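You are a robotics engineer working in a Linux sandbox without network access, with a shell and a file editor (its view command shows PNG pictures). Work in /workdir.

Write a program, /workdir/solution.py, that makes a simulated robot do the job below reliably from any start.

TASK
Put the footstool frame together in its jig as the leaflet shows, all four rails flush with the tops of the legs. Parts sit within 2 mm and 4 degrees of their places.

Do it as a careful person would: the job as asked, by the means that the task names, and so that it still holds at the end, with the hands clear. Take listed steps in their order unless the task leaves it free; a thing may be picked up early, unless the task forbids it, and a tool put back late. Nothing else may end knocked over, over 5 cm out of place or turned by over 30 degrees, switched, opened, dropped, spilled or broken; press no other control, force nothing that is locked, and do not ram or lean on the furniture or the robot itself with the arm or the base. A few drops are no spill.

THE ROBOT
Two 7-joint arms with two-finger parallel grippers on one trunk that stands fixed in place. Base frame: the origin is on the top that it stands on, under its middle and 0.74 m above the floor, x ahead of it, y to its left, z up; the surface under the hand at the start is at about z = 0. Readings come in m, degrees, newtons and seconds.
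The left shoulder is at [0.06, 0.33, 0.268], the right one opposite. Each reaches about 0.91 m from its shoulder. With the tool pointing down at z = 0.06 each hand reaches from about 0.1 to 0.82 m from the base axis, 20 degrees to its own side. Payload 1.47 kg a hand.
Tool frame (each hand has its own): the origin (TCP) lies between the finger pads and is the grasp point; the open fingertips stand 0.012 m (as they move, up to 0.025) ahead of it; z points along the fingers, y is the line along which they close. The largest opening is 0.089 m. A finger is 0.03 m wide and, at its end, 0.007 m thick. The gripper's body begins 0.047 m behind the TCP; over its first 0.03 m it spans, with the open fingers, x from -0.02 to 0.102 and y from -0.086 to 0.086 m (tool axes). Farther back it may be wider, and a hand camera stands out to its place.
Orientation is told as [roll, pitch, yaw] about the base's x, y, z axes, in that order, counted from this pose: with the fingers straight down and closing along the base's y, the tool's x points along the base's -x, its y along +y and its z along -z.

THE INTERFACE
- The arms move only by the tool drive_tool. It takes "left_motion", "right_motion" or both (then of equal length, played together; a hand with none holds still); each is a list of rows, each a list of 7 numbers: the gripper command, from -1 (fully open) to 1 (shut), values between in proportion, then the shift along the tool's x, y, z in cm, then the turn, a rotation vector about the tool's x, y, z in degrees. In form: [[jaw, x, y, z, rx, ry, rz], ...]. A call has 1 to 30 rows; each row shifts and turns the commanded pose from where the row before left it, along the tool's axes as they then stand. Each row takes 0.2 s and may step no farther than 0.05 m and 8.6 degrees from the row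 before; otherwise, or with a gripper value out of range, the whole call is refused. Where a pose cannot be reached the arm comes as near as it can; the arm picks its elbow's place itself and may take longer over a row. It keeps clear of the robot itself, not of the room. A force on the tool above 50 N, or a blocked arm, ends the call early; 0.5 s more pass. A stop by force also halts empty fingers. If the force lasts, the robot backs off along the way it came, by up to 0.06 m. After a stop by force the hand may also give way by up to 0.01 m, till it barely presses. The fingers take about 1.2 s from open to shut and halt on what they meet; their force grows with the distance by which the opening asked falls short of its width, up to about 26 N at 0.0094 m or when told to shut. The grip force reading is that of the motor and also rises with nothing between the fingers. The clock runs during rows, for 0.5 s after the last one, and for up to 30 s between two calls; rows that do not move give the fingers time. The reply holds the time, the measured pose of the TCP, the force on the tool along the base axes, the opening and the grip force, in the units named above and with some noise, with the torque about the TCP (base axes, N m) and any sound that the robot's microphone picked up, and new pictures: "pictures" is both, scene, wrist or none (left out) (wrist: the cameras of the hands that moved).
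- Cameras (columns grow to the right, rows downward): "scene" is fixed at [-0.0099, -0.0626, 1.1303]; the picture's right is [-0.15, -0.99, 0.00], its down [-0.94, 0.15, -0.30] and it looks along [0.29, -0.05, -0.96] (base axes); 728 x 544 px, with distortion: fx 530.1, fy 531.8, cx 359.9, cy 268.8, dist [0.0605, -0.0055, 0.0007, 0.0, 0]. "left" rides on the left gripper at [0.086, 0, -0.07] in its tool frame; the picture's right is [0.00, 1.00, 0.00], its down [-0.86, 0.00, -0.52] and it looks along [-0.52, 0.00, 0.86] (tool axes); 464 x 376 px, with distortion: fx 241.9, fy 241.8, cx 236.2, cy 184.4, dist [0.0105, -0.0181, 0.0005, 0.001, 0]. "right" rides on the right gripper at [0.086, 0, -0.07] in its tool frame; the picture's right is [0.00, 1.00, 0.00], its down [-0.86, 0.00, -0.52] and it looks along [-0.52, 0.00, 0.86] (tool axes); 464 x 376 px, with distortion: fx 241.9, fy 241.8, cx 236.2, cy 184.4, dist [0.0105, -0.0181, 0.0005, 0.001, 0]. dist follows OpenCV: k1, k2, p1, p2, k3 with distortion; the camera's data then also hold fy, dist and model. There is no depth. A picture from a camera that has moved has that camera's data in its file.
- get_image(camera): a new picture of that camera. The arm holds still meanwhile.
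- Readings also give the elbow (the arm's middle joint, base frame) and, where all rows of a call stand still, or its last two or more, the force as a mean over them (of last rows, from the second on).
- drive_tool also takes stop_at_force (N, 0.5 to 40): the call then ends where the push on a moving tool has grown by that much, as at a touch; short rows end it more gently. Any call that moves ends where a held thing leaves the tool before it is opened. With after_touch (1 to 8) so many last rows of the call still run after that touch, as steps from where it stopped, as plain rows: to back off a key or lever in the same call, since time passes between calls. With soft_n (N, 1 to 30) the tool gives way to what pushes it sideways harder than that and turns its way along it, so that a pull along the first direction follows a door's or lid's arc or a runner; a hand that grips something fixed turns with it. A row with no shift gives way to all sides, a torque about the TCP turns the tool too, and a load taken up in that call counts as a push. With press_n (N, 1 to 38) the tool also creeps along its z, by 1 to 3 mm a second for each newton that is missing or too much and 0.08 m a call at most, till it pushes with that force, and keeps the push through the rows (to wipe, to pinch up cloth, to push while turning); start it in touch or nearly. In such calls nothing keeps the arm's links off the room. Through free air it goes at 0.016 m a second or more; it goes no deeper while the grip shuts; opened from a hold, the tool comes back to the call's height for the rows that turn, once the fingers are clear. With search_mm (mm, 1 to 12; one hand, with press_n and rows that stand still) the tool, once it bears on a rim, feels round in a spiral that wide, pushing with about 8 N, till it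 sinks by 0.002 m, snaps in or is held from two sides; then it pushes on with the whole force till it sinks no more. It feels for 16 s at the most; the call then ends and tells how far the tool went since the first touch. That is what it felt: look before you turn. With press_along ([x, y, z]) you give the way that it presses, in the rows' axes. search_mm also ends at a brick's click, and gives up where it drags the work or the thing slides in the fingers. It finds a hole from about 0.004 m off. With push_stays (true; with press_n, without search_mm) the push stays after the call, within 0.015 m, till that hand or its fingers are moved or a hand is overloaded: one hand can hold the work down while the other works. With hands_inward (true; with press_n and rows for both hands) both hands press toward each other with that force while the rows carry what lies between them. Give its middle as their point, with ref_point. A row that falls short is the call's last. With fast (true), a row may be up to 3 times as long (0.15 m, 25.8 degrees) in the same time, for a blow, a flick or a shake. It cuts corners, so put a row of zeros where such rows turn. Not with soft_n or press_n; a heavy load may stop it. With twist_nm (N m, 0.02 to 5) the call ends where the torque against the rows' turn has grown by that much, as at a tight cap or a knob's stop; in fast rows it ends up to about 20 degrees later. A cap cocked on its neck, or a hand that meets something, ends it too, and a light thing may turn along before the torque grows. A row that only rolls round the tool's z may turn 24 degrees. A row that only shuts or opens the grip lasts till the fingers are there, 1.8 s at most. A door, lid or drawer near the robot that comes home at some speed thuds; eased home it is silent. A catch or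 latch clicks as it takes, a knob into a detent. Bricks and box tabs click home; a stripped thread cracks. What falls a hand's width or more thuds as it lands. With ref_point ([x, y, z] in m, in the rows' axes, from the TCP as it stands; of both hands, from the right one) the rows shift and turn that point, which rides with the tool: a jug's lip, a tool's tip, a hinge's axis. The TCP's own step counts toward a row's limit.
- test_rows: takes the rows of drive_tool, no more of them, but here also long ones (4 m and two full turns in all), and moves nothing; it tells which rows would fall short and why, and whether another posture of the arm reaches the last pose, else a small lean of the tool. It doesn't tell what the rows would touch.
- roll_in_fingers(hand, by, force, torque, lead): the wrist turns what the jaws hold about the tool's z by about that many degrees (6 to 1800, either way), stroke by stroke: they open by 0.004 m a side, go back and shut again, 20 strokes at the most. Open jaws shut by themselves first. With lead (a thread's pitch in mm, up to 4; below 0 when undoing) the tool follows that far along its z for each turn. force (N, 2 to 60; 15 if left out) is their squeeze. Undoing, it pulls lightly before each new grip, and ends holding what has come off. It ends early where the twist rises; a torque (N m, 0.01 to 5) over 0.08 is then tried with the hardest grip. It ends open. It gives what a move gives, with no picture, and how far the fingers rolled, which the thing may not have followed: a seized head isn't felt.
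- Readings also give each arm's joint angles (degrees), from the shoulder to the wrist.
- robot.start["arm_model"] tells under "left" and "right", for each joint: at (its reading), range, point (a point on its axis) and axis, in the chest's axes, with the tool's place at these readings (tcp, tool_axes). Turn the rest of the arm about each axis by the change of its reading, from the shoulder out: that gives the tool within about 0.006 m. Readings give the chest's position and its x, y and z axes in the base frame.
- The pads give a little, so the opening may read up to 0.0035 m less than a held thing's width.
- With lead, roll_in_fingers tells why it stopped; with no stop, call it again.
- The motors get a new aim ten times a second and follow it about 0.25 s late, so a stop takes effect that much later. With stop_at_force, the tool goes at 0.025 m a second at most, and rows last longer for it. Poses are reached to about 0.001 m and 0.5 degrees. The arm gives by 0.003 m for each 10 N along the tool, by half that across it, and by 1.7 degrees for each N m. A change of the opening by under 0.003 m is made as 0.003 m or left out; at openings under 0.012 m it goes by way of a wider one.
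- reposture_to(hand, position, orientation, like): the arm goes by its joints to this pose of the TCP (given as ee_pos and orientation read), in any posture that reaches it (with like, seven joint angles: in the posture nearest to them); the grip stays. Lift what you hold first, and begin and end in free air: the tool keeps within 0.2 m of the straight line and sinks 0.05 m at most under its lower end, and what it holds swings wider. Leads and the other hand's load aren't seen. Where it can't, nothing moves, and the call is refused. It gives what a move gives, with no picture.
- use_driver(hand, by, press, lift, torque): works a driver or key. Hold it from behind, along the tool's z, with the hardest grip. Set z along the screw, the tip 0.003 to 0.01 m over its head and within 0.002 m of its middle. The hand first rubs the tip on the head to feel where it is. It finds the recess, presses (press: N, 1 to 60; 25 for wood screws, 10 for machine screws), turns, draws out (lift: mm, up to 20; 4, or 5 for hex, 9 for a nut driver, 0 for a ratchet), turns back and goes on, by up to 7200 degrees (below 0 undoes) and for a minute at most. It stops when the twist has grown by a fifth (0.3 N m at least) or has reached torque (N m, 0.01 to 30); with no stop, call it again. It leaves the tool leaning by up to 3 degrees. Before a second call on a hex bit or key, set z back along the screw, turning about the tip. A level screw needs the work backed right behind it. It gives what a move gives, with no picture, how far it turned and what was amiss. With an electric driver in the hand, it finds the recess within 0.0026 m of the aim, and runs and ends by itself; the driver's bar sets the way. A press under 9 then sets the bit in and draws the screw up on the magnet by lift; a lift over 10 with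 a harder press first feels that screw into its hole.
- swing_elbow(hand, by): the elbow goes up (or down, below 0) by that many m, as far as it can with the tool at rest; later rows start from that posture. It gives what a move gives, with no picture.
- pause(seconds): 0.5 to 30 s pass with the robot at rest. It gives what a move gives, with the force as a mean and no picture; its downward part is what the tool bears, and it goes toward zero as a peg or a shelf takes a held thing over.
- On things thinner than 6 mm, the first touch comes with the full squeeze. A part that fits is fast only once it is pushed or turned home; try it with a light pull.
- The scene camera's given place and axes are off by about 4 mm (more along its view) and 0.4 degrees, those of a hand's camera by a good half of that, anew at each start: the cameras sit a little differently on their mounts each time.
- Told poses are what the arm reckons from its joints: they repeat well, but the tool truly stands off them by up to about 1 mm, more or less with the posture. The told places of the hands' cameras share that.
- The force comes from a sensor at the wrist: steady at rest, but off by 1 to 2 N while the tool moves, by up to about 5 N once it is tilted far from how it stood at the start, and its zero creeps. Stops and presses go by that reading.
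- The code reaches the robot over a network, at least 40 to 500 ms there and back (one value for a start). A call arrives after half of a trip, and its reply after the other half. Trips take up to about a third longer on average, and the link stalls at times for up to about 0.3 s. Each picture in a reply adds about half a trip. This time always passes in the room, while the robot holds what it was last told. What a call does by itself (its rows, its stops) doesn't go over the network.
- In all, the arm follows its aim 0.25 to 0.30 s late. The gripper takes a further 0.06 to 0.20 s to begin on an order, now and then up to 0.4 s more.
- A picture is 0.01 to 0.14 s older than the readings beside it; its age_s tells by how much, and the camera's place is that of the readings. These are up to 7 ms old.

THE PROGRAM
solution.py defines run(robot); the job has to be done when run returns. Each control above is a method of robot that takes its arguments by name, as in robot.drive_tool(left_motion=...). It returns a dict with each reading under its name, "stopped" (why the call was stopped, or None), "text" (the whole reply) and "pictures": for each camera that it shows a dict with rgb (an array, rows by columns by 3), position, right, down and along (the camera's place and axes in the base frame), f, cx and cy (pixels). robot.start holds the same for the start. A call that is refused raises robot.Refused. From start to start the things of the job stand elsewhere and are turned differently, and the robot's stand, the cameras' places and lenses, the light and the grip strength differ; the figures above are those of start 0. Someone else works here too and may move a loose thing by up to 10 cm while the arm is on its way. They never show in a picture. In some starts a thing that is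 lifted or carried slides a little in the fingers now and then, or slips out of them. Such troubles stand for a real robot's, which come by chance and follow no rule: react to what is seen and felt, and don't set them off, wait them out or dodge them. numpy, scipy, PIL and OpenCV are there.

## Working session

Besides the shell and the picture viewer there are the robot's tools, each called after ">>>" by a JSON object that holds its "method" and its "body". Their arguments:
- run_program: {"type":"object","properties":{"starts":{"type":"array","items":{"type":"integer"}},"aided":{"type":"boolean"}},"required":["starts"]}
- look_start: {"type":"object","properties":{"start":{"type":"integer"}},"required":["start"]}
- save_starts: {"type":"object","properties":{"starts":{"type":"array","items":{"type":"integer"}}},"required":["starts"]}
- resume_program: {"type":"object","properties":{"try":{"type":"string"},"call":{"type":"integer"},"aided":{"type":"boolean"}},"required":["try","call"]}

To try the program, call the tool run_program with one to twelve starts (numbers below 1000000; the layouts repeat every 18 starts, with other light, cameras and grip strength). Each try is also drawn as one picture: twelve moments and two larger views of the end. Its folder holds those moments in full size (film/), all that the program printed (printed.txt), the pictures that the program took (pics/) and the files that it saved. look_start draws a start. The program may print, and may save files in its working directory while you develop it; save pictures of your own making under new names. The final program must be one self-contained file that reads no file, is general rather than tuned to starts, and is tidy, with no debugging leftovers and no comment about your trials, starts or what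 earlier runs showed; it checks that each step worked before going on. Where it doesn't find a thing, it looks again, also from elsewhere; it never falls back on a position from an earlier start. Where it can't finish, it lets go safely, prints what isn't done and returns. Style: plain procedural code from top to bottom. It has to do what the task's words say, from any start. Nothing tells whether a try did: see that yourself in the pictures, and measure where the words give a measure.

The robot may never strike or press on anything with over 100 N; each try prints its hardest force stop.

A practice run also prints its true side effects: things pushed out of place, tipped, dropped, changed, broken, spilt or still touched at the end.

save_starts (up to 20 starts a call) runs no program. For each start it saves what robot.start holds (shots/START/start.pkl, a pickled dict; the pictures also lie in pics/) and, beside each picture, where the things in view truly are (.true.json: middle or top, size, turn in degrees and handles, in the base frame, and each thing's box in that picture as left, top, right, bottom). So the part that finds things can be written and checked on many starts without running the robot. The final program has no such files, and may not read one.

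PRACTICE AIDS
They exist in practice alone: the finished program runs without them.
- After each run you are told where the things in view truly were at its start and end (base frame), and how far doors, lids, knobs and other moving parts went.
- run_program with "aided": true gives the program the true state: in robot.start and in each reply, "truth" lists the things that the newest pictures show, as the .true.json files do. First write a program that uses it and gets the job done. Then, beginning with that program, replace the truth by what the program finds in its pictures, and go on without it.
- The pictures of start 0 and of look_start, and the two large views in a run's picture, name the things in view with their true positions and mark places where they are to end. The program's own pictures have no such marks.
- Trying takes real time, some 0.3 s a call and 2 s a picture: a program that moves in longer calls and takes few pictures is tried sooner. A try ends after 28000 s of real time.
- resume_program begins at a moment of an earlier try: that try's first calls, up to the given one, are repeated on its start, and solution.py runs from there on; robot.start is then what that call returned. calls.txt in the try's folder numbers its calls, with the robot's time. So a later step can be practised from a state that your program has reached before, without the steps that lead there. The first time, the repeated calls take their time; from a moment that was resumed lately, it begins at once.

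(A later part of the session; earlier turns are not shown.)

>>> {"method": "run_program", "body": {"starts": [9,0,1,2]}}

```text
start 9: the program ran to its end; ended at 641 s after 452 calls; force stops 0; side effects: none; picture: runs/012_start9/film.png
truly, at the start (base frame, m): slotted leg middle [0.292, 0.153, 0.075], turned -100.0 degrees; slotted leg middle [0.356, 0.122, 0.075], turned -96.0 degrees; slotted leg middle [0.427, 0.231, 0.075], turned 79.0 degrees; long oak rail middle [0.362, -0.292, 0.018], turned -1.0 degrees; short walnut rail middle [0.324, -0.401, 0.018], turned -172.0 degrees; long oak rail middle [0.394, -0.343, 0.018], turned 5.0 degrees; short walnut rail middle [0.281, -0.541, 0.018], turned 158.0 degrees; footstool leaflet middle [0.578, -0.018, 0.133], turned -94.0 degrees
truly, at the end (base frame, m): slotted leg middle [0.255, 0.005, 0.087], turned -90.0 degrees; slotted leg middle [0.405, 0.005, 0.087], turned 90.0 degrees; slotted leg middle [0.255, -0.205, 0.087], turned -180.0 degrees; slotted leg middle [0.405, -0.205, 0.087], turned 0.0 degrees; long oak rail middle [0.255, -0.1, 0.144], turned 90.0 degrees; short walnut rail middle [0.33, 0.005, 0.144], turned -180.0 degrees; long oak rail middle [0.405, -0.1, 0.144], turned 90.0 degrees; short walnut rail middle [0.33, -0.205, 0.144], turned -180.0 degrees
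not arrived right [0.0026 0.1314] stopped in row 9 (right hand): the force on the tool changed by as much as was asked; the commanded pose now lies on the row's line, as far along as the tool got
[547|754] lower 6.2 -> 2.6 [-0.2  0.   1. ] [0.0, 0.03, -0.02]
[555|763] locate [ 0.24  0.06 -0.3   0.01  0.08  0.04] 0.87 615
[555|763] remeasure leg (74.8 105.0 86.6 | -0.01 0.09 -0.19) 0.98 70
[555|763] remeasure leg (-75.0 105.4 86.9 | 0.00 -0.01 90.39) 0.94 81
[555|763] remeasure long (75.0 -0.1 143.8 | 0.11 -0.02 89.88) 0.92 86
[555|763] remeasure long (-75.3 -0.3 143.9 | 0.06 0.01 89.84) 0.99 78
[555|763] remeasure short (0.6 105.0 144.0 | 0.02 0.03 -0.03) 0.85 64
[560|768] elbow [ -3.  -38.7 -15.5 116.8  -9.8 100.7  13.2] [-18.  -36.9  -7.  117.1  -4.3  99.6   5.9] [0.0006 0.1503]
[564|771] elbow [-20.  -45.6 -10.9 126.2 -10.8  84.1  11.4] [-20.  -45.7 -10.9 126.3 -10.9  84.1  11.4] [0.0016 0.204 ]
[572|782] elbow [ 15.1 -34.1  12.9 119.6   9.4  78.9  -8.4] [ 15.1 -34.2  12.8 119.7   9.5  78.9  -8.5] [0.0006 0.3171]
[577|789] elbow [ 34.7 -48.9  19.1 125.6  19.8  87.1 -21.2] [ 59.9 -44.7   6.6 126.4   6.2  83.1  -6.7] [0.0009 0.1387]
[584|797] elbow [  79.7  -26.3  -23.8  111.2   -5.4   94.2 -101.8] [  61.6  -23.8  -11.1  111.1    0.3   93.8 -108.1] [0.0008 0.3034]
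[600|813] elbow [  0.5 -39.2 -17.3 116.7 -11.1 101.1  14.5] [-10.5 -37.5 -11.3 116.9  -7.  100.1   9.1] [0.0006 0.2221]
[611|827] elbow [ 12.6 -34.2  14.5 119.2  10.6  79.7  -9.9] [ 12.6 -34.4  14.4 119.3  10.7  79.7 -10. ] [0.0008 0.22  ]
[617|832] elbow [ 31.5 -49.5  20.4 125.2  21.7  87.9 -22.8] [ 52.7 -45.2  10.4 126.   10.2  83.8 -10.6] [0.0007 0.1955]
[623|840] elbow [  71.7  -24.7  -18.4  110.8   -2.6   94.1 -105.1] [  71.7  -24.7  -18.4  110.8   -2.6   94.  -104.9] [0.0008 0.2528]
[641|855] elbow [ 10.8 -41.8 -22.3 116.4 -15.  102.3  20.3] [-23.7 -36.5  -3.6 117.   -2.1  99.2   2.9] [0.0005 0.1514]
[641|856] remeasure leg (75.2 105.4 86.8 | -0.06 0.10 -0.13) 0.92 624
[641|856] remeasure leg (-74.7 -104.7 86.9 | 0.03 -0.08 -0.31) 0.89 429
[641|856] remeasure leg (75.0 -104.9 86.9 | 0.01 0.10 -0.13) 0.94 531
[641|856] remeasure leg (-74.4 105.4 87.0 | 0.02 0.02 89.91) 0.95 529
[641|856] remeasure long (75.5 0.3 144.1 | 0.06 0.02 89.95) 0.91 881
[641|856] remeasure long (-74.5 0.0 144.1 | 0.08 -0.01 89.92) 0.93 813
[641|856] remeasure short (0.5 105.3 144.5 | 0.04 0.05 0.12) 0.95 733
[641|856] remeasure short (0.1 -105.0 144.4 | -0.01 0.02 -179.88) 0.9 557
The frame is together in its jig.

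start 0: the program ran to its end; ended at 4544 s after 3721 calls; force stops 0; side effects: stool short is still touched; picture: runs/012_start0/film.png
truly, at the start (base frame, m): slotted leg middle [0.321, 0.193, 0.075], turned 25.0 degrees; slotted leg middle [0.153, 0.176, 0.075], turned -66.0 degrees; slotted leg middle [0.362, 0.371, 0.075], turned 124.0 degrees; slotted leg middle [0.237, 0.368, 0.075], turned -40.0 degrees; long oak rail middle [0.287, -0.263, 0.018], turned -2.0 degrees; short walnut rail middle [0.395, -0.315, 0.018], turned 171.0 degrees; long oak rail middle [0.36, -0.545, 0.018], turned 179.0 degrees; short walnut rail middle [0.249, -0.406, 0.018], turned -167.0 degrees; footstool leaflet middle [0.62, -0.015, 0.133], turned -86.0 degrees
truly, at the end (base frame, m): slotted leg middle [0.405, -0.16, 0.088], turned 0.0 degrees; slotted leg middle [0.255, -0.159, 0.088], turned -90.0 degrees; slotted leg middle [0.405, 0.055, 0.087], turned 90.0 degrees; slotted leg middle [0.255, 0.055, 0.087], turned -180.0 degrees; long oak rail middle [0.255, -0.072, 0.145], turned -90.0 degrees; short walnut rail middle [0.33, -0.164, 0.165], turned 180.0 degrees; long oak rail middle [0.405, -0.07, 0.146], turned -90.0 degrees; short walnut rail middle [0.249, -0.406, 0.018], turned -167.0 degrees; footstool leaflet middle [0.62, -0.015, 0.133], turned -86.0 degrees
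789] lower 8.1 -> 8.4 [ 1.   0.  -1.7] [0.24, 0.07, 0.07]
[4534|6789] TAP short 0.018 21 (0.4 -0.7 20.8 | 0.11 0.15 -0.02) [0.35, 0.05, 0.21] (1.1 0.2 20.5 | 0.21 0.15 0.08) True 0.1 [0.24, 0.07, 0.07]
[4537|6794] not arrived right [0.0085 0.1658] stopped in row 3 (right hand): the force on the tool changed by as much as was asked; the commanded pose now lies on the row's line, as far along as the tool got
[4537|6794] lower 8.1 -> 8.5 [ 1.2  1.5 -1.9] [0.32, -0.01, 0.18]
[4537|6794] TAP short 0.018 22 (0.2 0.3 20.6 | -0.09 0.15 -0.12) [0.33, 0.06, 0.18] (-0.4 0.3 20.6 | 0.01 0.15 -0.12) True 0.8 [0.32, -0.01, 0.18]
[4540|6799] not arrived right [0.0086 0.3521] stopped in row 4 (right hand): the force on the tool changed by as much as was asked; the commanded pose now lies on the row's line, as far along as the tool got
[4540|6799] lower 8.1 -> 8.6 [ 0.5  1.3 -1.5] [0.39, 0.03, 0.07]
[4540|6799] TAP short 0.018 23 (-0.1 -0.7 20.6 | 0.01 0.05 0.08) [0.5, 0.2, 0.1] (0.3 -1.0 20.6 | 0.31 0.05 0.18) True 0.0 [0.39, 0.03, 0.07]
[4541|6801] FAILED
[4542|6804] not arrived right [0.049  0.3708] stopped in row 3 (right hand): the force on the tool changed by as much as was asked; the commanded pose now lies on the row's line, as far along as the tool got
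[4543|6807] grip (0.0 0.1 0.5 | 0.01 -0.17 -0.02) 0.82 slid (0.0 0.1 0.9 | 0.01 0.04 -0.02) 0.92
[4543|6807]    grip now (-28.1 0.8 13.8 | -179.96 -0.39 -0.04) 0.88
[4543|6808] hub right 20 0
[4543|6809] hub right 20 90
[4543|6809] hub right 20 -90
[4543|6809] hub right -20 0
[4543|6809] hub right -20 90
[4543|6810] hub right -20 -90
[4543|6810] hub right 20 0
[4543|6810] hub right 20 90
[4543|6811] hub right 20 -90
[4543|6811] hub right -20 0
[4543|6811] hub right -20 90
[4543|6812] hub right -20 -90
[4543|6812] hub right 20 0
[4543|6812] hub right 20 90
[4543|6812] hub right 20 -90
[4543|6813] hub right -20 0
[4543|6813] hub right -20 90
[4543|6813] hub right -20 -90
[4543|6814] hub right 20 0
[4543|6814] hub right 20 90
[4543|6814] hub right 20 -90
[4543|6814] hub right -20 0
[4543|6814] hub right -20 90
[4543|6815] hub right -20 -90
[4543|6815] hub right 20 0
[4543|6815] hub right 20 90
[4543|6815] hub right 20 -90
[4543|6816] hub right -20 0
[4543|6816] hub right -20 90
[4543|6816] hub right -20 -90
[4543|6817] hub right 20 0
[4543|6817] hub right 20 90
[4543|6817] hub right 20 -90
[4543|6817] hub right -20 0
[4543|6817] hub right -20 90
[4543|6818] hub right -20 -90
Not done, still to be seated: 2 short rails

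start 1: the program ran to its end; ended at 1897 s after 1269 calls; force stops 0; side effects: none; picture: runs/012_start1/film.png
truly, at the start (base frame, m): slotted leg middle [0.237, 0.264, 0.075], turned 79.0 degrees; slotted leg middle [0.346, 0.295, 0.075], turned -44.0 degrees; slotted leg middle [0.171, 0.297, 0.075], turned 35.0 degrees; slotted leg middle [0.344, 0.223, 0.075], turned 42.0 degrees; long oak rail middle [0.291, -0.182, 0.018], turned -3.0 degrees; short walnut rail middle [0.203, -0.464, 0.018], turned 28.0 degrees; long oak rail middle [0.47, -0.278, 0.018], turned 171.0 degrees; short walnut rail middle [0.288, -0.344, 0.018], turned 3.0 degrees; footstool leaflet middle [0.585, 0.058, 0.133], turned -86.0 degrees
truly, at the end (base frame, m): slotted leg middle [0.405, -0.105, 0.087], turned 90.0 degrees; slotted leg middle [0.255, -0.105, 0.087], turned -90.0 degrees; slotted leg middle [0.255, 0.105, 0.087], turned 0.0 degrees; slotted leg middle [0.405, 0.105, 0.087], turned 0.0 degrees; long oak rail middle [0.255, 0.0, 0.144], turned -90.0 degrees; short walnut rail middle [0.286, -0.241, 0.019], turned 55.0 degrees; long oak rail middle [0.405, 0.0, 0.144], turned -90.0 degrees; short walnut rail middle [0.33, -0.105, 0.144], turned 0.0 degrees
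measure long (75.2 -0.4 144.9 | 0.33 0.06 -90.03) 0.88 1016
[1809|2319] remeasure short (0.2 -105.3 144.7 | -0.05 0.01 -0.08) 0.93 612
[1809|2319] remeasure short (0.1 105.9 144.1 | 0.01 -0.01 0.01) 0.14 615
[1818|2330] elbow [-158.3   76.6  144.8  127.9  -49.3  113.7   56.3] [-173.5   66.7  144.5  129.7  -41.9  102.1   46.3] [0.0004 0.0687]
[1824|2336] elbow [-130.9   55.   131.6  123.4  -51.    82.8   40.1] [-171.    32.4  150.2  126.9  -21.4   63.    17.3] [0.0005 0.1555]
[1829|2342] elbow [-124.1   23.4  147.1  117.5  -17.3   63.2   13. ] [-138.6   20.9  158.3  118.1  -10.7   61.7    7.9] [0.0011 0.2626]
[1834|2348] elbow [-98.4  13.5 152.5 110.6  -7.5  71.5   6. ] [-98.4  13.5 152.5 110.7  -7.5  71.5   6.1] [0.0011 0.1021]
[1840|2355] elbow [-83.3  35.7 154.  126.7 -14.9  86.2 -44. ] [-94.6  33.  161.6 126.8  -9.9  84.8 -49.3] [0.0003 0.0896]
[1850|2364] elbow [-135.4   47.5  158.9  133.8  -15.5   91.6   79.7] [-160.3   43.2  173.9  134.4   -4.3   88.7   65.4] [0.0006 0.1144]
[1855|2370] elbow [-142.1   51.4  147.8  114.8  -26.4  109.9   36.6] [-172.    40.8  159.1  116.5  -14.   102.2   18.8] [0.0006 0.2597]
[1860|2375] elbow [-30.8 -48.8 -23.3 132.9 -21.   83.9  22.2] [-48.8 -44.5 -13.1 133.6 -11.1  80.3  11.6] [0.0012 0.1807]
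[1870|2387] elbow [ -3.9 -20.2  15.7 118.1   7.3  61.3  -5.5] [ -3.9 -20.3  15.6 118.3   7.4  61.2  -5.6] [0.0008 0.1892]
[1876|2393] elbow [ 10.3 -14.4  34.4 110.1   9.6  72.   -7.4] [ 10.3 -14.4  34.4 110.1   9.6  72.   -7.5] [0.0006 0.1664]
[1882|2400] elbow [ 29.  -33.9  22.1 126.4  12.3  85.7 -73.4] [ 39.7 -32.1  14.6 126.8   7.9  84.6 -68.6] [0.0004 0.103 ]
[1892|2410] elbow [-15.2 -45.1  15.6 134.   11.2  90.   45.9] [ -5.  -43.5   9.4 134.1   6.7  89.   51.6] [0.0004 0.2298]
[1897|2418] elbow [ -4.7 -38.3 -14.4 116.9  -8.9 100.4  12.2] [-23.1 -36.5  -3.9 117.1  -2.3  99.4   3.3] [0.0008 0.1022]
[1897|2418] remeasure leg (75.1 -104.8 87.5 | 0.17 -0.14 89.68) 0.86 1060
[1897|2418] remeasure leg (74.9 105.1 87.6 | 0.06 0.22 -0.16) 0.82 1508
[1897|2418] remeasure leg (-74.7 105.4 87.4 | 0.01 -0.11 0.39) 0.87 1410
[1897|2418] remeasure leg (-75.1 -105.2 87.5 | 0.04 -0.01 -0.76) 0.86 938
[1897|2418] remeasure long (-74.8 -0.0 145.0 | 0.17 0.09 89.90) 0.89 1852
[1897|2418] remeasure long (75.1 -0.3 145.0 | 0.35 0.05 -90.04) 0.88 1880
[1897|2418] remeasure short (0.2 -105.2 144.8 | -0.03 0.02 -0.10) 0.86 1070
[1897|2419] remeasure short (0.0 105.7 144.1 | 0.01 -0.01 -0.05) 0.12 1106
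Not done, still to be seated: 1 short rails

start 2: the program ran to its end; ended at 4932 s after 3479 calls; force stops 0; side effects: none; picture: runs/012_start2/film.png
truly, at the start (base frame, m): slotted leg middle [0.455, 0.193, 0.075], turned 87.0 degrees; slotted leg middle [0.255, 0.067, 0.075], turned -137.0 degrees; slotted leg middle [0.15, -0.077, 0.075], turned -45.0 degrees; slotted leg middle [0.09, 0.079, 0.075], turned 49.0 degrees; long oak rail middle [0.333, -0.342, 0.018], turned 0.0 degrees; short walnut rail middle [0.363, -0.473, 0.018], turned 7.0 degrees; long oak rail middle [0.338, -0.409, 0.018], turned -4.0 degrees; short walnut rail middle [0.352, -0.644, 0.018], turned 137.0 degrees; footstool leaflet middle [0.632, -0.036, 0.133], turned -91.0 degrees
truly, at the end (base frame, m): slotted leg middle [0.405, -0.255, 0.087], turned 0.0 degrees; slotted leg middle [0.393, -0.392, 0.032], turned -142.0 degrees; slotted leg middle [0.405, -0.045, 0.087], turned -90.0 degrees; slotted leg middle [0.255, -0.255, 0.087], turned -90.0 degrees; long oak rail middle [0.333, -0.353, 0.006], turned 3.0 degrees; short walnut rail middle [0.365, -0.49, 0.006], turned 5.0 degrees; long oak rail middle [0.338, -0.428, 0.006], turned -5.0 degrees; short walnut rail middle [0.352, -0.644, 0.018], turned 137.0 degrees
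501
[4842|5927] remeasure short (0.3 105.1 143.9 | -0.01 -0.01 0.18) 0.14 1070
[4842|5932] found short (366.4 -487.3 5.3 | 90.00 -0.01 4.92) 0.82
[4842|5932] found short (353.8 -641.5 17.6 | -0.00 0.00 137.15) 0.82
[4860|5947] elbow [-38.2 -47.  -19.6 133.4 -16.9  82.1  17.7] [-45.9 -45.2 -14.9 133.7 -12.8  80.6  13.5] [0.001  0.1847]
[4869|5960] elbow [ -1.2 -19.7  13.5 117.9   5.9  61.5  -4.4] [ -1.1 -19.9  13.3 118.    6.2  61.5  -4.9] [0.0011 0.1722]
[4874|5966] elbow [ 15.2 -13.9  30.2 110.5   8.4  71.6  -6.7] [ 15.2 -13.9  30.2 110.5   8.4  71.6  -6.7] [0.0006 0.1616]
[4880|5972] elbow [ 32.2 -33.2  20.1 126.5  10.8  85.4 -71.6] [ 45.7 -31.3  10.5 126.8   5.4  84.3 -65.7] [0.0003 0.1722]
[4889|5981] elbow [-10.1 -44.2  12.5 134.1   8.9  89.4  49.2] [-10.  -44.2  12.6 134.1   8.8  89.4  49.1] [1.000e-04 1.668e-01]
[4893|5985] elbow [ -9.6 -37.6 -11.7 116.8  -7.4 100.1  10.2] [ -9.4 -37.6 -11.8 116.8  -7.4 100.1   9.7] [0.0002 0.1484]
[4898|5990] elbow [-26.8 -50.1 -25.1 132.7 -23.5  85.1  24.9] [-62.6 -43.2  -4.4 133.9  -4.   79.    4.3] [0.0012 0.2164]
[4908|6002] elbow [-21.1 -22.7  29.5 117.7  14.5  62.8 -11.1] [  0.3 -19.9  12.3 118.2   5.4  61.3  -4.1] [0.0009 0.2091]
[4913|6008] elbow [ 16.5 -14.   29.2 110.8   8.1  71.6  -6.3] [ 16.5 -14.   29.2 110.7   8.1  71.6  -6.3] [0.0011 0.1616]
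[4919|6015] elbow [ 34.9 -33.   18.  126.9   9.9  84.9 -70.9] [ 52.3 -31.1   5.5 127.    3.1  83.9 -63.4] [0.0004 0.1779]
[4932|6030] elbow [ -3.1 -38.8 -15.1 117.   -9.7 100.6  13.4] [-16.8 -37.1  -7.5 117.2  -4.8  99.6   6.3] [0.0007 0.261 ]
[4932|6030] remeasure leg (74.6 103.9 88.0 | -0.14 -0.18 -0.62) 0.86 2140
[4932|6030] remeasure leg (-74.8 -105.8 87.4 | 0.20 -0.08 -90.27) 0.88 1724
[4932|6030] remeasure leg (74.7 -105.6 88.0 | 0.25 -0.03 -89.65) 0.91 1712
[4932|6031] remeasure leg (-75.6 105.7 86.9 | -0.08 -0.01 -0.94) 0.13 2420
[4932|6037] remeasure long (74.9 -0.1 144.0 | -0.00 0.07 90.08) 0.25 1677
[4932|6037] remeasure long (-74.2 -0.2 143.9 | -0.01 0.00 89.89) 0.18 2138
[4932|6046] found long (334.1 -350.8 5.8 | 90.00 -0.03 3.40) 0.83
[4932|6046] found long (339.4 -425.0 5.6 | -90.00 0.02 175.04) 0.73
[4932|6046] remeasure short (0.2 -105.0 144.0 | -0.00 -0.02 -0.15) 0.22 899
[4932|6047] remeasure short (-0.1 105.2 143.9 | -0.01 -0.00 0.13) 0.16 1927
[4932|6054] found short (353.8 -641.8 17.6 | -0.00 0.01 137.12) 0.82
[4932|6054] found short (366.1 -487.5 5.2 | 90.00 -0.01 4.89) 0.76
Not done, still to be seated: 1 legs, 2 long rails, 2 short rails
```

```bash
cd /workdir && grep -v -E "elbow|not arrived|lower|locate|recheck| grip |remeasure" runs/012_start9/printed.txt | cut -c1-220; echo; grep -v -E "elbow|not arrived|lower|locate|recheck|remeasure|hub" runs/012_start0/printed.txt | cut -c1-220 | head -120
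```

```text
[90|127] jig (330.8 -100.0 -0.0 | -0.02 -0.01 0.05) 0.97 (-1.1 -0.1 2.1 | 0.17 -0.04 0.00) (1.2 -2.2 -0.7 | 0.06 0.27 0.36)
[90|128] leaflet (482.6 -11.5 5.5 | -0.02 30.00 -3.62) 0.94 624
[90|131] found leg (182.4 76.1 75.2 | -0.01 0.01 22.76) 0.89
[90|131] found leg (356.4 121.6 75.2 | -0.02 0.02 83.90) 0.87
[90|131] found leg (428.0 230.5 75.0 | -0.02 0.01 78.94) 0.87
[90|131] found leg (293.0 152.7 75.3 | -0.00 -0.00 79.12) 0.85
[90|136] found long (394.5 -342.9 18.6 | 0.00 0.00 5.50) 0.88
[90|136] found long (362.4 -291.7 18.5 | 0.00 0.00 -0.82) 0.87
[90|141] found short (325.0 -401.1 18.8 | 0.00 0.00 8.21) 0.87
[90|141] found short (281.8 -540.4 19.0 | 0.01 -0.00 157.63) 0.86
[90|156] MOVE left leg (428.0 230.5 75.0 | -0.02 0.01 78.94) (0.0 0.0 50.0 | 180.00 0.00 -90.00) 1.8 0.06 []
[131|194] gripped 0.04 28.0 (-0.5 0.1 50.4 | 179.79 0.22 -89.90) 0.83 [-0.2  0.3  0.3]
[148|225] TAP leg 0.013999999999999999 0 (-0.3 0.2 15.5 | 0.16 0.05 -0.11) [-0.05, 0.02, 0.01] (-0.3 -0.1 8.0 | 0.16 0.05 -0.11) False -0.2 [-0.03, 0.02, 0.0]
[160|245] MOVE right leg (182.4 76.1 75.2 | -0.01 0.01 22.76) (0.0 0.0 50.0 | 180.00 0.00 90.00) 2.1 0.06 []
[191|279] gripped 0.04 27.1 (-0.9 1.0 49.7 | 179.87 0.29 90.21) 0.85 [0.3 0.2 0.5]
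[208|307] TAP leg 0.013999999999999999 0 (-0.6 -0.8 15.9 | 0.07 -0.02 -0.03) [0.01, -0.02, 0.0] (-0.1 -0.4 7.5 | 0.17 -0.11 -0.03) False -0.1 [-0.02, -0.01, 0.0]
[219|325] MOVE left leg (357.2 122.0 74.6 | -0.01 0.06 83.53) (0.0 0.0 50.0 | 180.00 0.00 -90.00) 2.1 0.06 []
[245|354] gripped 0.04 27.9 (-0.9 0.4 48.8 | -179.92 -0.33 -89.84) 0.88 [-0.3 -0.4  0.3]
[262|382] TAP leg 0.013999999999999999 0 (0.0 -0.1 15.6 | -0.20 -0.09 0.09) [-0.04, 0.0, 0.0] (0.0 0.3 10.6 | 0.00 0.01 -0.01) True 0.0 [0.02, 0.02, 0.01]
[267|389] TAP leg 0.013999999999999999 1 (0.0 0.8 16.1 | 0.00 0.01 -0.01) [0.0, 0.01, 0.0] (-0.3 0.9 7.9 | 0.00 0.01 -0.01) False 0.0 [-0.03, 0.02, 0.0]
[278|406] MOVE right leg (292.2 152.7 75.0 | -0.03 0.04 79.61) (0.0 0.0 50.0 | 180.00 0.00 -0.00) 1.6 0.06 []
[305|436] gripped 0.04 27.8 (0.2 0.9 49.5 | 179.76 0.15 0.55) 0.86 [ 0.3 -0.2  0.5]
[320|460] TAP leg 0.013999999999999999 0 (-0.4 0.7 15.9 | 0.03 0.07 0.16) [0.0, 0.05, 0.0] (-0.3 0.3 8.2 | -0.07 0.07 0.06) False -0.3 [-0.03, 0.01, 0.0]
[332|476] MOVE right long (394.5 -342.9 18.6 | 0.00 0.00 5.50) (40.0 -0.0 12.9 | 180.00 0.00 -0.00) 4.0 0.032 []
[352|500] gripped 0.0119 28.3 (-39.8 0.5 12.8 | 179.98 -0.09 0.22) 0.89 [0.7 0.  1.3]
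[367|525] TAP long 0.036 0 (0.6 -0.1 37.6 | -0.03 0.24 -0.20) [0.05, 0.0, 0.0] (0.2 -0.5 29.8 | -0.03 0.14 -0.20) False -0.1 [0.06, 0.04, 0.0]
[381|544] MOVE left long (362.1 -291.5 18.4 | 0.00 0.01 -0.87) (-40.0 0.0 12.9 | 180.00 0.00 180.00) 4.1 0.032 []
[412|579] gripped 0.0119 28.3 (-40.7 0.6 13.9 | 179.67 0.10 179.83) 0.88 [ 0.2 -0.1  0. ]
[427|603] TAP long 0.036 0 (-0.2 0.5 38.0 | -0.03 -0.12 -0.11) [-0.03, 0.06, 0.0] (-0.0 0.3 30.0 | -0.03 -0.12 -0.11) False 0.1 [-0.01, 0.04, 0.01]
[441|622] MOVE right short (281.8 -540.4 19.0 | 0.01 -0.00 157.63) (-28.0 0.0 12.9 | 180.00 0.00 180.00) 4.6 0.032 []
[465|649] gripped 0.0119 27.5 (-28.5 0.5 13.1 | 179.97 0.09 -179.70) 0.65 [ 0.1 -0.5  1.4]
[480|672] TAP short 0.036 0 (0.4 0.1 37.5 | 0.05 0.17 0.02) [-0.02, -0.02, 0.0] (0.0 0.1 29.3 | 0.05 0.17 0.02) False 0.0 [0.02, -0.04, -0.01]
[486|680] TAP short 0.018 0 (0.3 0.6 19.1 | 0.09 0.17 0.05) [-0.03, -0.08, -0.01] (-0.2 0.6 16.9 | 0.09 0.17 0.05) True -0.1 [0.0, -0.05, -0.03]
[491|686] TAP short 0.018 1 (0.0 0.4 20.3 | -0.20 -0.13 0.05) [0.0, -0.06, -0.01] (0.1 0.5 12.1 | -0.20 -0.13 0.05) False 0.2 [0.01, -0.03, -0.01]
[504|701] MOVE right short (324.5 -400.9 18.1 | -0.01 0.03 8.17) (28.0 -0.0 12.9 | 180.00 0.00 -0.00) 4.7 0.032 []
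[520|717] gripped 0.0119 28.1 (-27.8 0.8 12.7 | -179.82 0.04 0.07) 0.78 [-0.3  0.   0.2]
[536|736] TAP short 0.036 0 (-0.5 -0.8 38.1 | 0.22 0.15 0.22) [0.02, -0.07, -0.01] (0.1 0.1 30.2 | -0.08 -0.25 0.12) False 0.0 [0.01, -0.09, -0.03]
[543|746] TAP short 0.018 0 (0.5 -0.0 20.3 | -0.17 -0.21 0.07) [0.0, -0.05, -0.02] (-0.2 -0.0 12.9 | -0.17 -0.21 0.07) False -0.1 [-0.03, -0.05, -0.03]
The frame is together in its jig.

[90|122] jig (330.8 -50.0 -0.1 | -0.01 -0.01 -0.04) 0.99 (2.8 3.4 0.6 | -0.19 0.15 0.02) (-2.2 -0.1 -0.7 | 0.05 0.05 -0.19)
[90|124] leaflet (524.8 -22.3 5.5 | -0.01 29.99 4.01) 0.98 566
[90|134] found leg (363.5 371.1 75.4 | -0.00 -0.01 34.16) 0.86
[90|134] found leg (238.6 367.6 75.4 | 0.01 -0.01 50.31) 0.86
[90|134] found leg (154.4 176.5 75.2 | -0.01 0.01 24.30) 0.84
[90|134] found leg (322.3 192.4 75.2 | 0.01 0.01 25.02) 0.83
[90|143] found long (287.7 -263.2 18.4 | -0.00 0.00 177.67) 0.91
[90|143] found long (360.5 -544.4 18.4 | -0.00 0.01 -0.58) 0.9
[90|154] found short (395.4 -314.9 18.7 | -0.00 -0.01 171.44) 0.89
[90|154] found short (249.6 -405.9 18.6 | -0.00 0.01 12.68) 0.86
[90|161] MOVE right leg (322.3 192.4 75.2 | 0.01 0.01 25.02) (0.0 0.0 50.0 | 180.00 0.00 -0.00) 1.5 0.06 []
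[134|204] gripped 0.04 26.1 (-0.3 0.5 49.3 | -179.83 0.02 -0.02) 0.89 [-0.3  0.   0.1]
[143|220] grip (-0.2 -0.0 0.2 | 0.04 0.19 -0.02) 0.84 slid (-0.4 -0.0 0.4 | 0.04 0.25 -0.02) 0.87
[143|220]    grip now (-0.3 0.4 49.3 | -179.79 0.08 -0.04) 0.8
[149|228] TAP leg 0.013999999999999999 0 (-0.7 0.2 15.4 | -0.17 -0.08 -0.01) [0.08, -0.06, 0.0] (-0.5 0.0 7.6 | -0.07 -0.08 0.09) False 0.3 [0.08, -0.06, 0.0]
[159|245] MOVE left leg (363.0 370.8 75.4 | 0.00 0.02 35.27) (0.0 0.0 50.0 | 180.00 0.00 -0.00) 2.1 0.06 []
[183|270] gripped 0.04 25.9 (0.6 0.7 50.0 | 179.78 0.53 -0.11) 0.92 [ 0.1 -0.3 -0.2]
[194|289] grip (0.1 0.0 0.0 | -0.02 0.15 -0.02) 0.9 slid (0.1 0.0 0.0 | -0.02 0.15 -0.02) 0.9
[194|289]    grip now (0.8 0.7 49.9 | 179.75 0.62 -0.13) 0.88
[199|296] TAP leg 0.013999999999999999 0 (-0.3 0.4 16.3 | -0.03 -0.17 0.03) [0.06, -0.01, 0.0] (-0.2 0.1 12.0 | -0.03 -0.17 0.03) True 0.1 [0.03, 0.03, 0.0]
[204|303] TAP leg 0.013999999999999999 1 (-0.1 0.5 16.8 | -0.03 -0.17 0.03) [0.05, -0.04, 0.0] (-0.2 0.1 9.0 | -0.03 -0.17 0.03) False 0.1 [0.03, 0.01, -0.01]
[215|320] MOVE left leg (154.0 175.6 74.9 | 0.01 0.02 24.13) (0.0 0.0 53.1 | -180.00 15.00 -90.00) 3.3 0.06 []
[234|344] gripped 0.04 26.0 (13.8 0.4 51.1 | 165.20 0.19 -90.25) 0.91 [ 0.3 -0.1  0.1]
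[246|363] grip (-0.0 0.1 0.0 | -0.05 -0.02 0.05) 0.9 slid (-0.0 0.1 0.0 | -0.05 -0.02 0.05) 0.9
[246|363]    grip now (13.8 0.5 51.1 | 165.21 0.14 -90.20) 0.9
[251|371] TAP leg 0.013999999999999999 0 (-0.7 -0.2 15.7 | -0.05 0.18 0.16) [0.03, 0.03, 0.01] (-0.4 0.2 7.7 | -0.05 0.18 0.16) False 0.1 [0.07, 0.03, 0.0]
[262|386] MOVE left leg (237.7 367.2 75.2 | 0.00 0.02 49.75) (0.0 0.0 53.1 | 180.00 15.00 -0.00) 3.7 0.06 []
[282|410] gripped 0.04 26.1 (13.2 0.3 50.3 | -179.68 15.25 -0.38) 0.89 [-0.5  0.1 -0.2]
[295|431] grip (0.1 0.0 -0.1 | 0.02 -0.04 -0.00) 0.85 slid (0.1 0.0 -0.1 | 0.02 -0.04 -0.00) 0.85
[295|431]    grip now (13.2 0.3 50.2 | -179.66 15.25 -0.38) 0.86
[300|438] TAP leg 0.013999999999999999 0 (-0.2 0.2 16.1 | 0.08 0.02 0.17) [0.06, -0.03, -0.02] (-0.4 -0.1 10.8 | 0.08 0.12 0.17) True -0.2 [0.11, -0.01, 0.0]
[305|445] TAP leg 0.013999999999999999 1 (-0.2 -0.1 16.9 | 0.08 0.02 -0.33) [0.02, -0.02, -0.02] (-0.1 0.0 8.4 | -0.11 0.32 -0.18) False 0.1 [0.21, 0.04, 0.03]
[316|462] MOVE right long (360.5 -544.4 18.4 | -0.00 0.01 -0.58) (40.0 -0.0 12.9 | 180.00 0.00 -0.00) 3.8 0.032 []
[340|492] gripped 0.012 25.7 (-39.3 0.7 13.2 | -179.94 -0.06 -0.00) 0.88 [ 0.3 -1.  -0.3]
[350|510] grip (0.2 0.0 0.3 | 0.00 0.36 -0.01) 0.94 slid (0.2 0.0 0.3 | 0.00 0.36 -0.01) 0.94
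[350|510]    grip now (-39.2 0.8 13.2 | -179.94 -0.05 -0.01) 0.95
[355|517] TAP long 0.036 0 (0.3 0.6 37.8 | 0.26 -0.12 -0.06) [0.12, 0.01, 0.01] (0.4 0.5 29.5 | 0.26 -0.12 -0.06) False 0.1 [0.14, 0.01, 0.03]
[369|538] MOVE left long (287.7 -263.2 18.4 | -0.00 0.00 177.67) (-40.0 0.0 12.9 | 180.00 0.00 180.00) 4.7 0.023 []
[397|570] gripped 0.012 26.0 (-39.4 0.6 12.4 | -179.97 -0.12 179.93) 0.9 [ 0.  -0.5 -0.5]
[408|586] grip (0.0 0.0 -0.1 | -0.00 0.25 0.05) 0.73 slid (0.2 0.0 1.3 | -0.00 1.69 0.05) 0.73
[408|586]    grip now (-39.6 0.6 12.3 | -179.97 -0.12 179.97) 0.74
[413|592] TAP long 0.036 0 (-0.2 -0.0 37.8 | 0.10 0.07 0.24) [0.02, 0.0, 0.01] (-0.2 -0.0 30.2 | 0.10 0.07 0.14) False 0.4 [0.01, 0.0, -0.05]
[426|609] MOVE right short (394.2 -315.8 18.6 | 0.00 -0.00 171.35) (-28.0 0.0 12.9 | 180.00 0.00 180.00) 4.4 0.032 []
[450|634] gripped 0.012 26.1 (-28.2 0.5 12.8 | 179.99 0.10 -179.83) 0.78 [ 0.4 -0.6  1. ]
[457|646] grip (0.0 0.0 0.7 | 0.00 0.29 -0.01) 0.93 slid (0.0 0.0 0.7 | 0.00 0.29 -0.01) 0.93
[457|646]    grip now (-28.2 0.5 12.9 | 179.99 0.09 -179.84) 0.82
[463|653] TAP short 0.036 0 (0.2 0.2 37.7 | 0.09 0.22 0.21) [0.04, 0.07, 0.0] (-0.0 0.2 30.1 | -0.01 0.22 0.11) False 0.2 [0.03, 0.03, -0.01]
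[466|657] grip (-0.1 0.0 0.7 | -0.01 -0.02 0.02) 0.81 slid (-0.1 0.0 1.6 | -0.00 0.47 -0.00) 0.86
[466|657]    grip now (-28.2 0.5 14.7 | 179.99 -0.38 -179.84) 0.86
[470|662] TAP short 0.018 0 (-0.1 0.0 20.2 | -0.11 0.13 -0.11) [0.09, 0.02, 0.01] (0.0 0.2 15.3 | -0.11 0.03 -0.11) True 1.0 [0.13, 0.1, 0.0]
[474|668] TAP short 0.018 1 (0.3 0.4 20.2 | -0.11 0.13 -0.11) [0.08, 0.03, -0.02] (-0.3 0.1 15.5 | -0.11 -0.07 -0.11) True 1.1 [0.11, 0.1, 0.0]
[478|676] TAP short 0.018 2 (-0.3 -0.7 19.4 | -0.01 0.13 -0.11) [0.12, 0.04, 0.01] (0.1 -0.4 15.8 | -0.01 0.03 -0.11) True -0.1 [0.08, 0.05, 0.0]
[481|679] grip (-0.1 0.0 -0.6 | -0.01 -0.83 0.00) 0.87 slid (0.0 0.0 -1.6 | -0.00 -1.11 0.02) 0.85
[481|679]    grip now (-28.4 0.5 13.7 | 180.00 0.46 -179.84) 0.87
[484|684] TAP short 0.018 3 (-0.2 0.3 20.1 | -0.08 -0.35 0.24) [0.09, 0.04, -0.07] (0.2 0.2 16.9 | -0.08 -0.45 0.14) True 1.1 [0.08, 0.18, -0.1]
[488|690] TAP short 0.018 4 (-0.6 0.4 20.8 | -0.08 -0.25 0.24) [0.06, 0.07, -0.08] (-0.5 0.1 17.6 | 0.01 -0.05 0.04) True 1.5 [0.09, 0.13, -0.08]
[491|695] TAP short 0.018 5 (0.5 -0.6 19.9 | 0.11 0.25 0.24) [0.02, 0.01, -0.02] (0.4 -0.7 18.1 | 0.01 0.05 0.24) True 1.0 [0.1, 0.12, -0.01]
[493|698] grip (0.2 -0.0 -0.2 | 0.00 0.41 0.00) 0.83 slid (0.2 -0.0 0.1 | 0.00 0.52 0.01) 0.87
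[493|699]    grip now (-28.4 0.5 13.7 | -179.99 0.45 -179.81) 0.81
[497|702] TAP short 0.018 6 (-0.3 0.9 19.8 | 0.00 -0.15 -0.05) [0.1, 0.01, -0.05] (-0.4 0.5 17.0 | 0.00 -0.45 -0.05) True 1.8 [0.09, 0.21, -0.09]
[500|707] TAP short 0.018 7 (-0.2 -0.4 19.6 | 0.00 -0.15 0.05) [0.07, 0.05, -0.03] (-0.3 -0.1 17.0 | 0.00 -0.45 0.05) True 0.9 [0.06, 0.09, -0.03]
[505|713] TAP short 0.018 8 (0.8 0.2 20.1 | 0.10 0.05 0.05) [0.1, 0.06, -0.06] (0.7 0.4 17.1 | 0.10 -0.15 -0.05) True 0.8 [0.13, 0.25, -0.05]
[507|717] grip (0.1 -0.0 0.1 | 0.00 0.34 -0.00) 0.88 slid (0.0 -0.0 0.5 | 0.00 0.44 -0.01) 0.83
[507|717]    grip now (-28.3 0.5 13.7 | -179.99 0.44 -179.80) 0.77
[510|721] TAP short 0.018 9 (-0.4 -0.1 20.1 | 0.22 0.07 -0.21) [0.12, 0.1, -0.06] (-0.7 -0.3 17.3 | 0.22 -0.13 -0.11) True 1.5 [0.08, 0.21, -0.05]
[514|727] TAP short 0.018 10 (0.2 -1.0 20.2 | 0.22 0.17 -0.01) [0.07, 0.11, -0.01] (0.2 -0.9 17.8 | 0.22 -0.13 -0.11) True 1.3 [0.08, 0.2, -0.02]
[518|733] TAP short 0.018 11 (-0.5 0.6 19.2 | -0.28 0.17 -0.11) [0.06, 0.08, -0.03] (-0.5 -0.0 17.3 | -0.28 -0.13 -0.21) True 1.3 [0.1, 0.25, -0.06]
[520|738] grip (0.0 -0.0 0.6 | -0.00 0.48 0.01) 0.94 slid (0.0 -0.0 0.8 | -0.00 0.49 0.01) 0.92
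[520|738]    grip now (-28.3 0.5 13.7 | -179.99 0.44 -179.80) 0.83
[523|744] TAP short 0.018 12 (-0.8 -0.6 20.3 | -0.14 0.16 -0.10) [0.12, 0.08, -0.06] (-0.4 -0.4 17.5 | -0.24 -0.34 -0.00) True 0.9 [0.08, 0.12, -0.07]
[527|750] TAP short 0.018 13 (0.5 -0.6 19.8 | -0.14 0.16 0.40) [0.1, 0.09, -0.07] (0.5 -0.4 18.0 | -0.14 -0.04 0.30) True 1.0 [0.1, 0.21, -0.11]
[530|757] TAP short 0.018 14 (-0.8 0.2 19.8 | 0.36 0.06 -0.21) [0.1, 0.07, -0.04] (-0.7 0.3 17.9 | 0.26 -0.14 -0.21) True 1.1 [0.11, 0.18, -0.06]
[532|762] grip (0.0 0.0 -0.7 | -0.01 -0.27 0.02) 0.83 slid (0.0 -0.0 0.2 | 0.00 0.29 -0.01) 0.77
[532|762]    grip now (-28.4 0.5 13.7 | -179.99 0.45 -179.79) 0.82
[536|770] TAP short 0.018 15 (0.4 -0.4 20.4 | 0.31 0.08 -0.01) [0.1, 0.08, -0.03] (0.3 -0.9 17.6 | 0.31 -0.22 -0.11) True 1.8 [0.06, 0.21, -0.05]
[539|776] TAP short 0.018 16 (0.1 0.3 19.7 | -0.19 0.18 -0.11) [0.06, 0.12, -0.03] (0.6 -0.0 17.5 | -0.29 -0.22 -0.31) True 0.7 [0.05, 0.09, -0.03]
[543|782] TAP short 0.018 17 (-0.8 0.2 20.0 | -0.29 -0.12 0.19) [0.08, 0.09, -0.03] (-0.6 -0.1 17.7 | -0.29 -0.22 0.09) True 1.3 [0.07, 0.17, -0.08]
[545|787] grip (0.1 -0.1 0.1 | -0.00 0.08 -0.02) 0.85 slid (0.1 -0.0 0.7 | -0.00 0.29 -0.02) 0.92
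[545|787]    grip now (-28.3 0.5 13.7 | -179.98 0.46 -179.80) 0.79
[548|792] TAP short 0.018 18 (0.5 -0.5 20.3 | 0.21 -0.05 0.29) [0.12, 0.09, -0.04] (0.3 -0.8 17.4 | 0.21 -0.15 0.19) True 1.4 [0.06, 0.07, -0.07]
[552|798] TAP short 0.018 19 (-0.2 0.6 19.9 | 0.11 -0.15 0.29) [0.12, 0.04, -0.04] (-0.6 0.4 17.4 | 0.11 -0.15 -0.11) True 1.1 [0.11, 0.17, -0.05]
[556|805] TAP short 0.018 20 (-0.4 -0.1 19.8 | 0.11 0.05 -0.01) [0.11, 0.03, -0.02] (-0.3 -0.5 17.4 | 0.11 -0.15 -0.01) True 1.2 [0.1, 0.22, 0.0]
[558|811] grip (-0.0 -0.0 0.2 | 0.00 0.26 -0.02) 0.86 slid (-0.0 -0.0 0.7 | 0.00 0.42 -0.01) 0.91
[558|811]    grip now (-28.3 0.5 13.7 | -179.98 0.44 -179.82) 0.8
[561|815] TAP short 0.018 21 (0.8 0.0 20.1 | 0.17 0.24 0.09) [0.12, 0.07, -0.02] (0.9 -0.1 17.4 | 0.17 -0.06 -0.01) True 1.9 [0.13, 0.22, -0.06]
[565|820] TAP short 0.018 22 (-1.0 1.0 20.1 | 0.17 0.14 0.09) [0.05, 0.08, -0.02] (-0.9 -0.1 17.2 | -0.42 -0.26 -0.11) True -0.3 [0.13, 0.13, -0.01]
[569|826] TAP short 0.018 23 (0.2 -0.2 20.5 | 0.17 0.24 -0.11) [0.06, 0.09, -0.01] (0.1 -0.4 17.6 | 0.17 -0.06 -0.11) True 1.5 [0.09, 0.19, 0.0]
[570|827] FAILED
[573|833] grip (0.0 0.1 -0.2 | -0.01 -0.17 0.03) 0.87 slid (0.0 0.1 -0.2 | -0.01 -0.17 0.03) 0.87
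[573|833]    grip now (-28.3 0.5 13.7 | -179.98 0.45 -179.80) 0.87
[580|844] grip (0.0 -0.0 -0.6 | -0.01 -0.14 0.04) 0.8 slid (0.0 -0.0 -0.6 | -0.01 -0.14 0.04) 0.8
[580|844]    grip now (-28.3 0.5 13.7 | -179.98 0.45 -179.78) 0.8
[679|952] found short (481.3 -300.0 18.8 | 0.00 0.00 0.14) 0.88
[679|952] found short (249.7 -406.0 18.6 | -0.00 0.00 12.67) 0.86
[679|954] MOVE right short (481.3 -300.0 18.8 | 0.00 0.00 0.14) (28.0 -0.0 12.9 | 180.00 0.00 -0.00) 4.0 0.032 []
[706|981] gripped 0.012 26.0 (-28.5 0.6 13.7 | -179.81 -0.27 0.01) 0.84 [-0.4 -0.6 -0.3]
[714|994] grip (-0.1 0.0 1.0 | 0.00 0.28 0.03) 0.81 slid (-0.1 0.0 1.0 | 0.00 0.28 0.03) 0.81
[714|994]    grip now (-28.5 0.6 14.9 | -179.81 0.01 0.05) 0.81
[720|1002] TAP short 0.036 0 (0.6 0.2 38.1 | -0.11 -0.12 -0.15) [0.12, 0.03, 0.0] (0.0 -0.1 30.4 | -0.11 -0.12 -0.15) False -0.1 [0.08, 0.06, -0.01]
[722|1008] grip (-0.1 -0.0 0.4 | -0.00 -0.03 -0.01) 0.87 slid (-0.1 -0.0 0.8 | -0.00 0.03 -0.00) 0.87
[722|1008]    grip now (-28.6 0.5 14.9 | -179.81 -0.00 0.03) 0.81
[726|1013] TAP short 0.018 0 (0.5 -0.1 20.8 | -0.12 -0.16 -0.01) [0.11, 0.06, -0.06] (0.4 0.3 18.0 | -0.12 0.04 -0.11) True 0.8 [0.13, 0.15, -0.09]
[730|1020] TAP short 0.018 1 (-0.5 -0.3 20.8 | -0.02 0.24 -0.01) [0.13, 0.08, -0.03] (0.1 0.4 18.1 | 0.08 -0.06 -0.11) True 0.8 [0.09, 0.02, -0.05]
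[733|1026] TAP short 0.018 2 (0.1 -0.2 19.7 | 0.18 -0.06 -0.11) [0.08, 0.02, -0.05] (0.4 0.1 18.0 | 0.18 -0.06 -0.11) True 0.5 [0.09, -0.01, -0.04]
[735|1030] grip (-0.1 0.0 0.2 | -0.01 -0.27 0.04) 0.85 slid (-0.1 0.0 0.2 | -0.01 -0.27 0.04) 0.85
[735|1030]    grip now (-28.6 0.5 14.9 | -179.81 -0.01 0.04) 0.79
[738|1036] TAP short 0.018 3 (-0.1 -0.1 20.1 | 0.11 -0.07 0.12) [0.05, 0.0, -0.03] (0.2 0.6 17.7 | 0.21 0.03 0.02) True 1.2 [0.15, 0.06, -0.07]
[742|1043] TAP short 0.018 4 (0.3 -0.3 20.1 | 0.21 -0.07 0.12) [0.07, 0.03, -0.05] (-0.7 0.1 17.8 | 0.21 0.03 0.02) True 0.9 [0.14, 0.03, -0.06]
[746|1050] TAP short 0.018 5 (0.3 -0.8 20.2 | 0.21 -0.07 0.12) [0.13, -0.01, -0.03] (0.5 -0.0 17.8 | 0.21 0.03 0.12) True 0.8 [0.14, 0.05, -0.06]
[748|1055] grip (-0.0 0.0 0.3 | 0.00 -0.10 -0.00) 0.8 slid (-0.0 0.0 0.3 | 0.00 -0.10 -0.00) 0.8
[748|1055]    grip now (-28.6 0.5 14.9 | -179.80 -0.03 0.04) 0.75
[752|1061] TAP short 0.018 6 (0.2 0.9 20.7 | -0.23 -0.06 0.04) [0.11, 0.03, -0.04] (0.3 0.8 17.7 | -0.23 -0.06 0.04) True 0.8 [0.1, -0.04, -0.04]
[755|1068] TAP short 0.018 7 (0.1 -0.2 19.5 | -0.23 0.04 -0.06) [0.09, 0.08, -0.05] (0.4 -0.1 17.7 | -0.23 0.14 -0.06) True 1.2 [0.12, 0.11, -0.07]
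[759|1075] TAP short 0.018 8 (0.3 -0.2 20.1 | -0.23 0.04 0.04) [0.08, 0.02, -0.03] (0.6 0.4 17.7 | -0.23 0.04 -0.06) True 1.0 [0.09, 0.08, -0.05]
[761|1080] grip (-0.0 0.0 0.4 | -0.00 -0.06 0.02) 0.77 slid (-0.1 0.0 0.8 | -0.00 -0.01 0.03) 0.78
[761|1080]    grip now (-28.6 0.6 14.9 | -179.80 -0.03 0.03) 0.72
[764|1086] TAP short 0.018 9 (-1.3 -0.0 20.1 | 0.13 -0.14 -0.01) [0.15, 0.02, -0.04] (-0.7 1.1 17.5 | 0.13 -0.04 -0.01) True 1.0 [0.13, 0.17, -0.06]
[768|1093] TAP short 0.018 10 (0.0 -0.7 20.3 | 0.13 -0.14 -0.01) [0.14, 0.03, -0.04] (0.2 0.1 17.9 | 0.13 0.06 -0.01) True 1.7 [0.12, 0.2, -0.06]
[772|1101] TAP short 0.018 11 (0.3 0.5 20.5 | 0.23 0.26 -0.01) [0.12, 0.11, -0.03] (0.8 0.8 17.7 | 0.23 0.16 -0.01) True 1.2 [0.12, -0.07, -0.02]
[774|1106] grip (-0.0 0.0 0.1 | -0.00 -0.25 0.03) 0.68 slid (-0.1 0.0 -0.7 | -0.00 -0.87 0.03) 0.75
```

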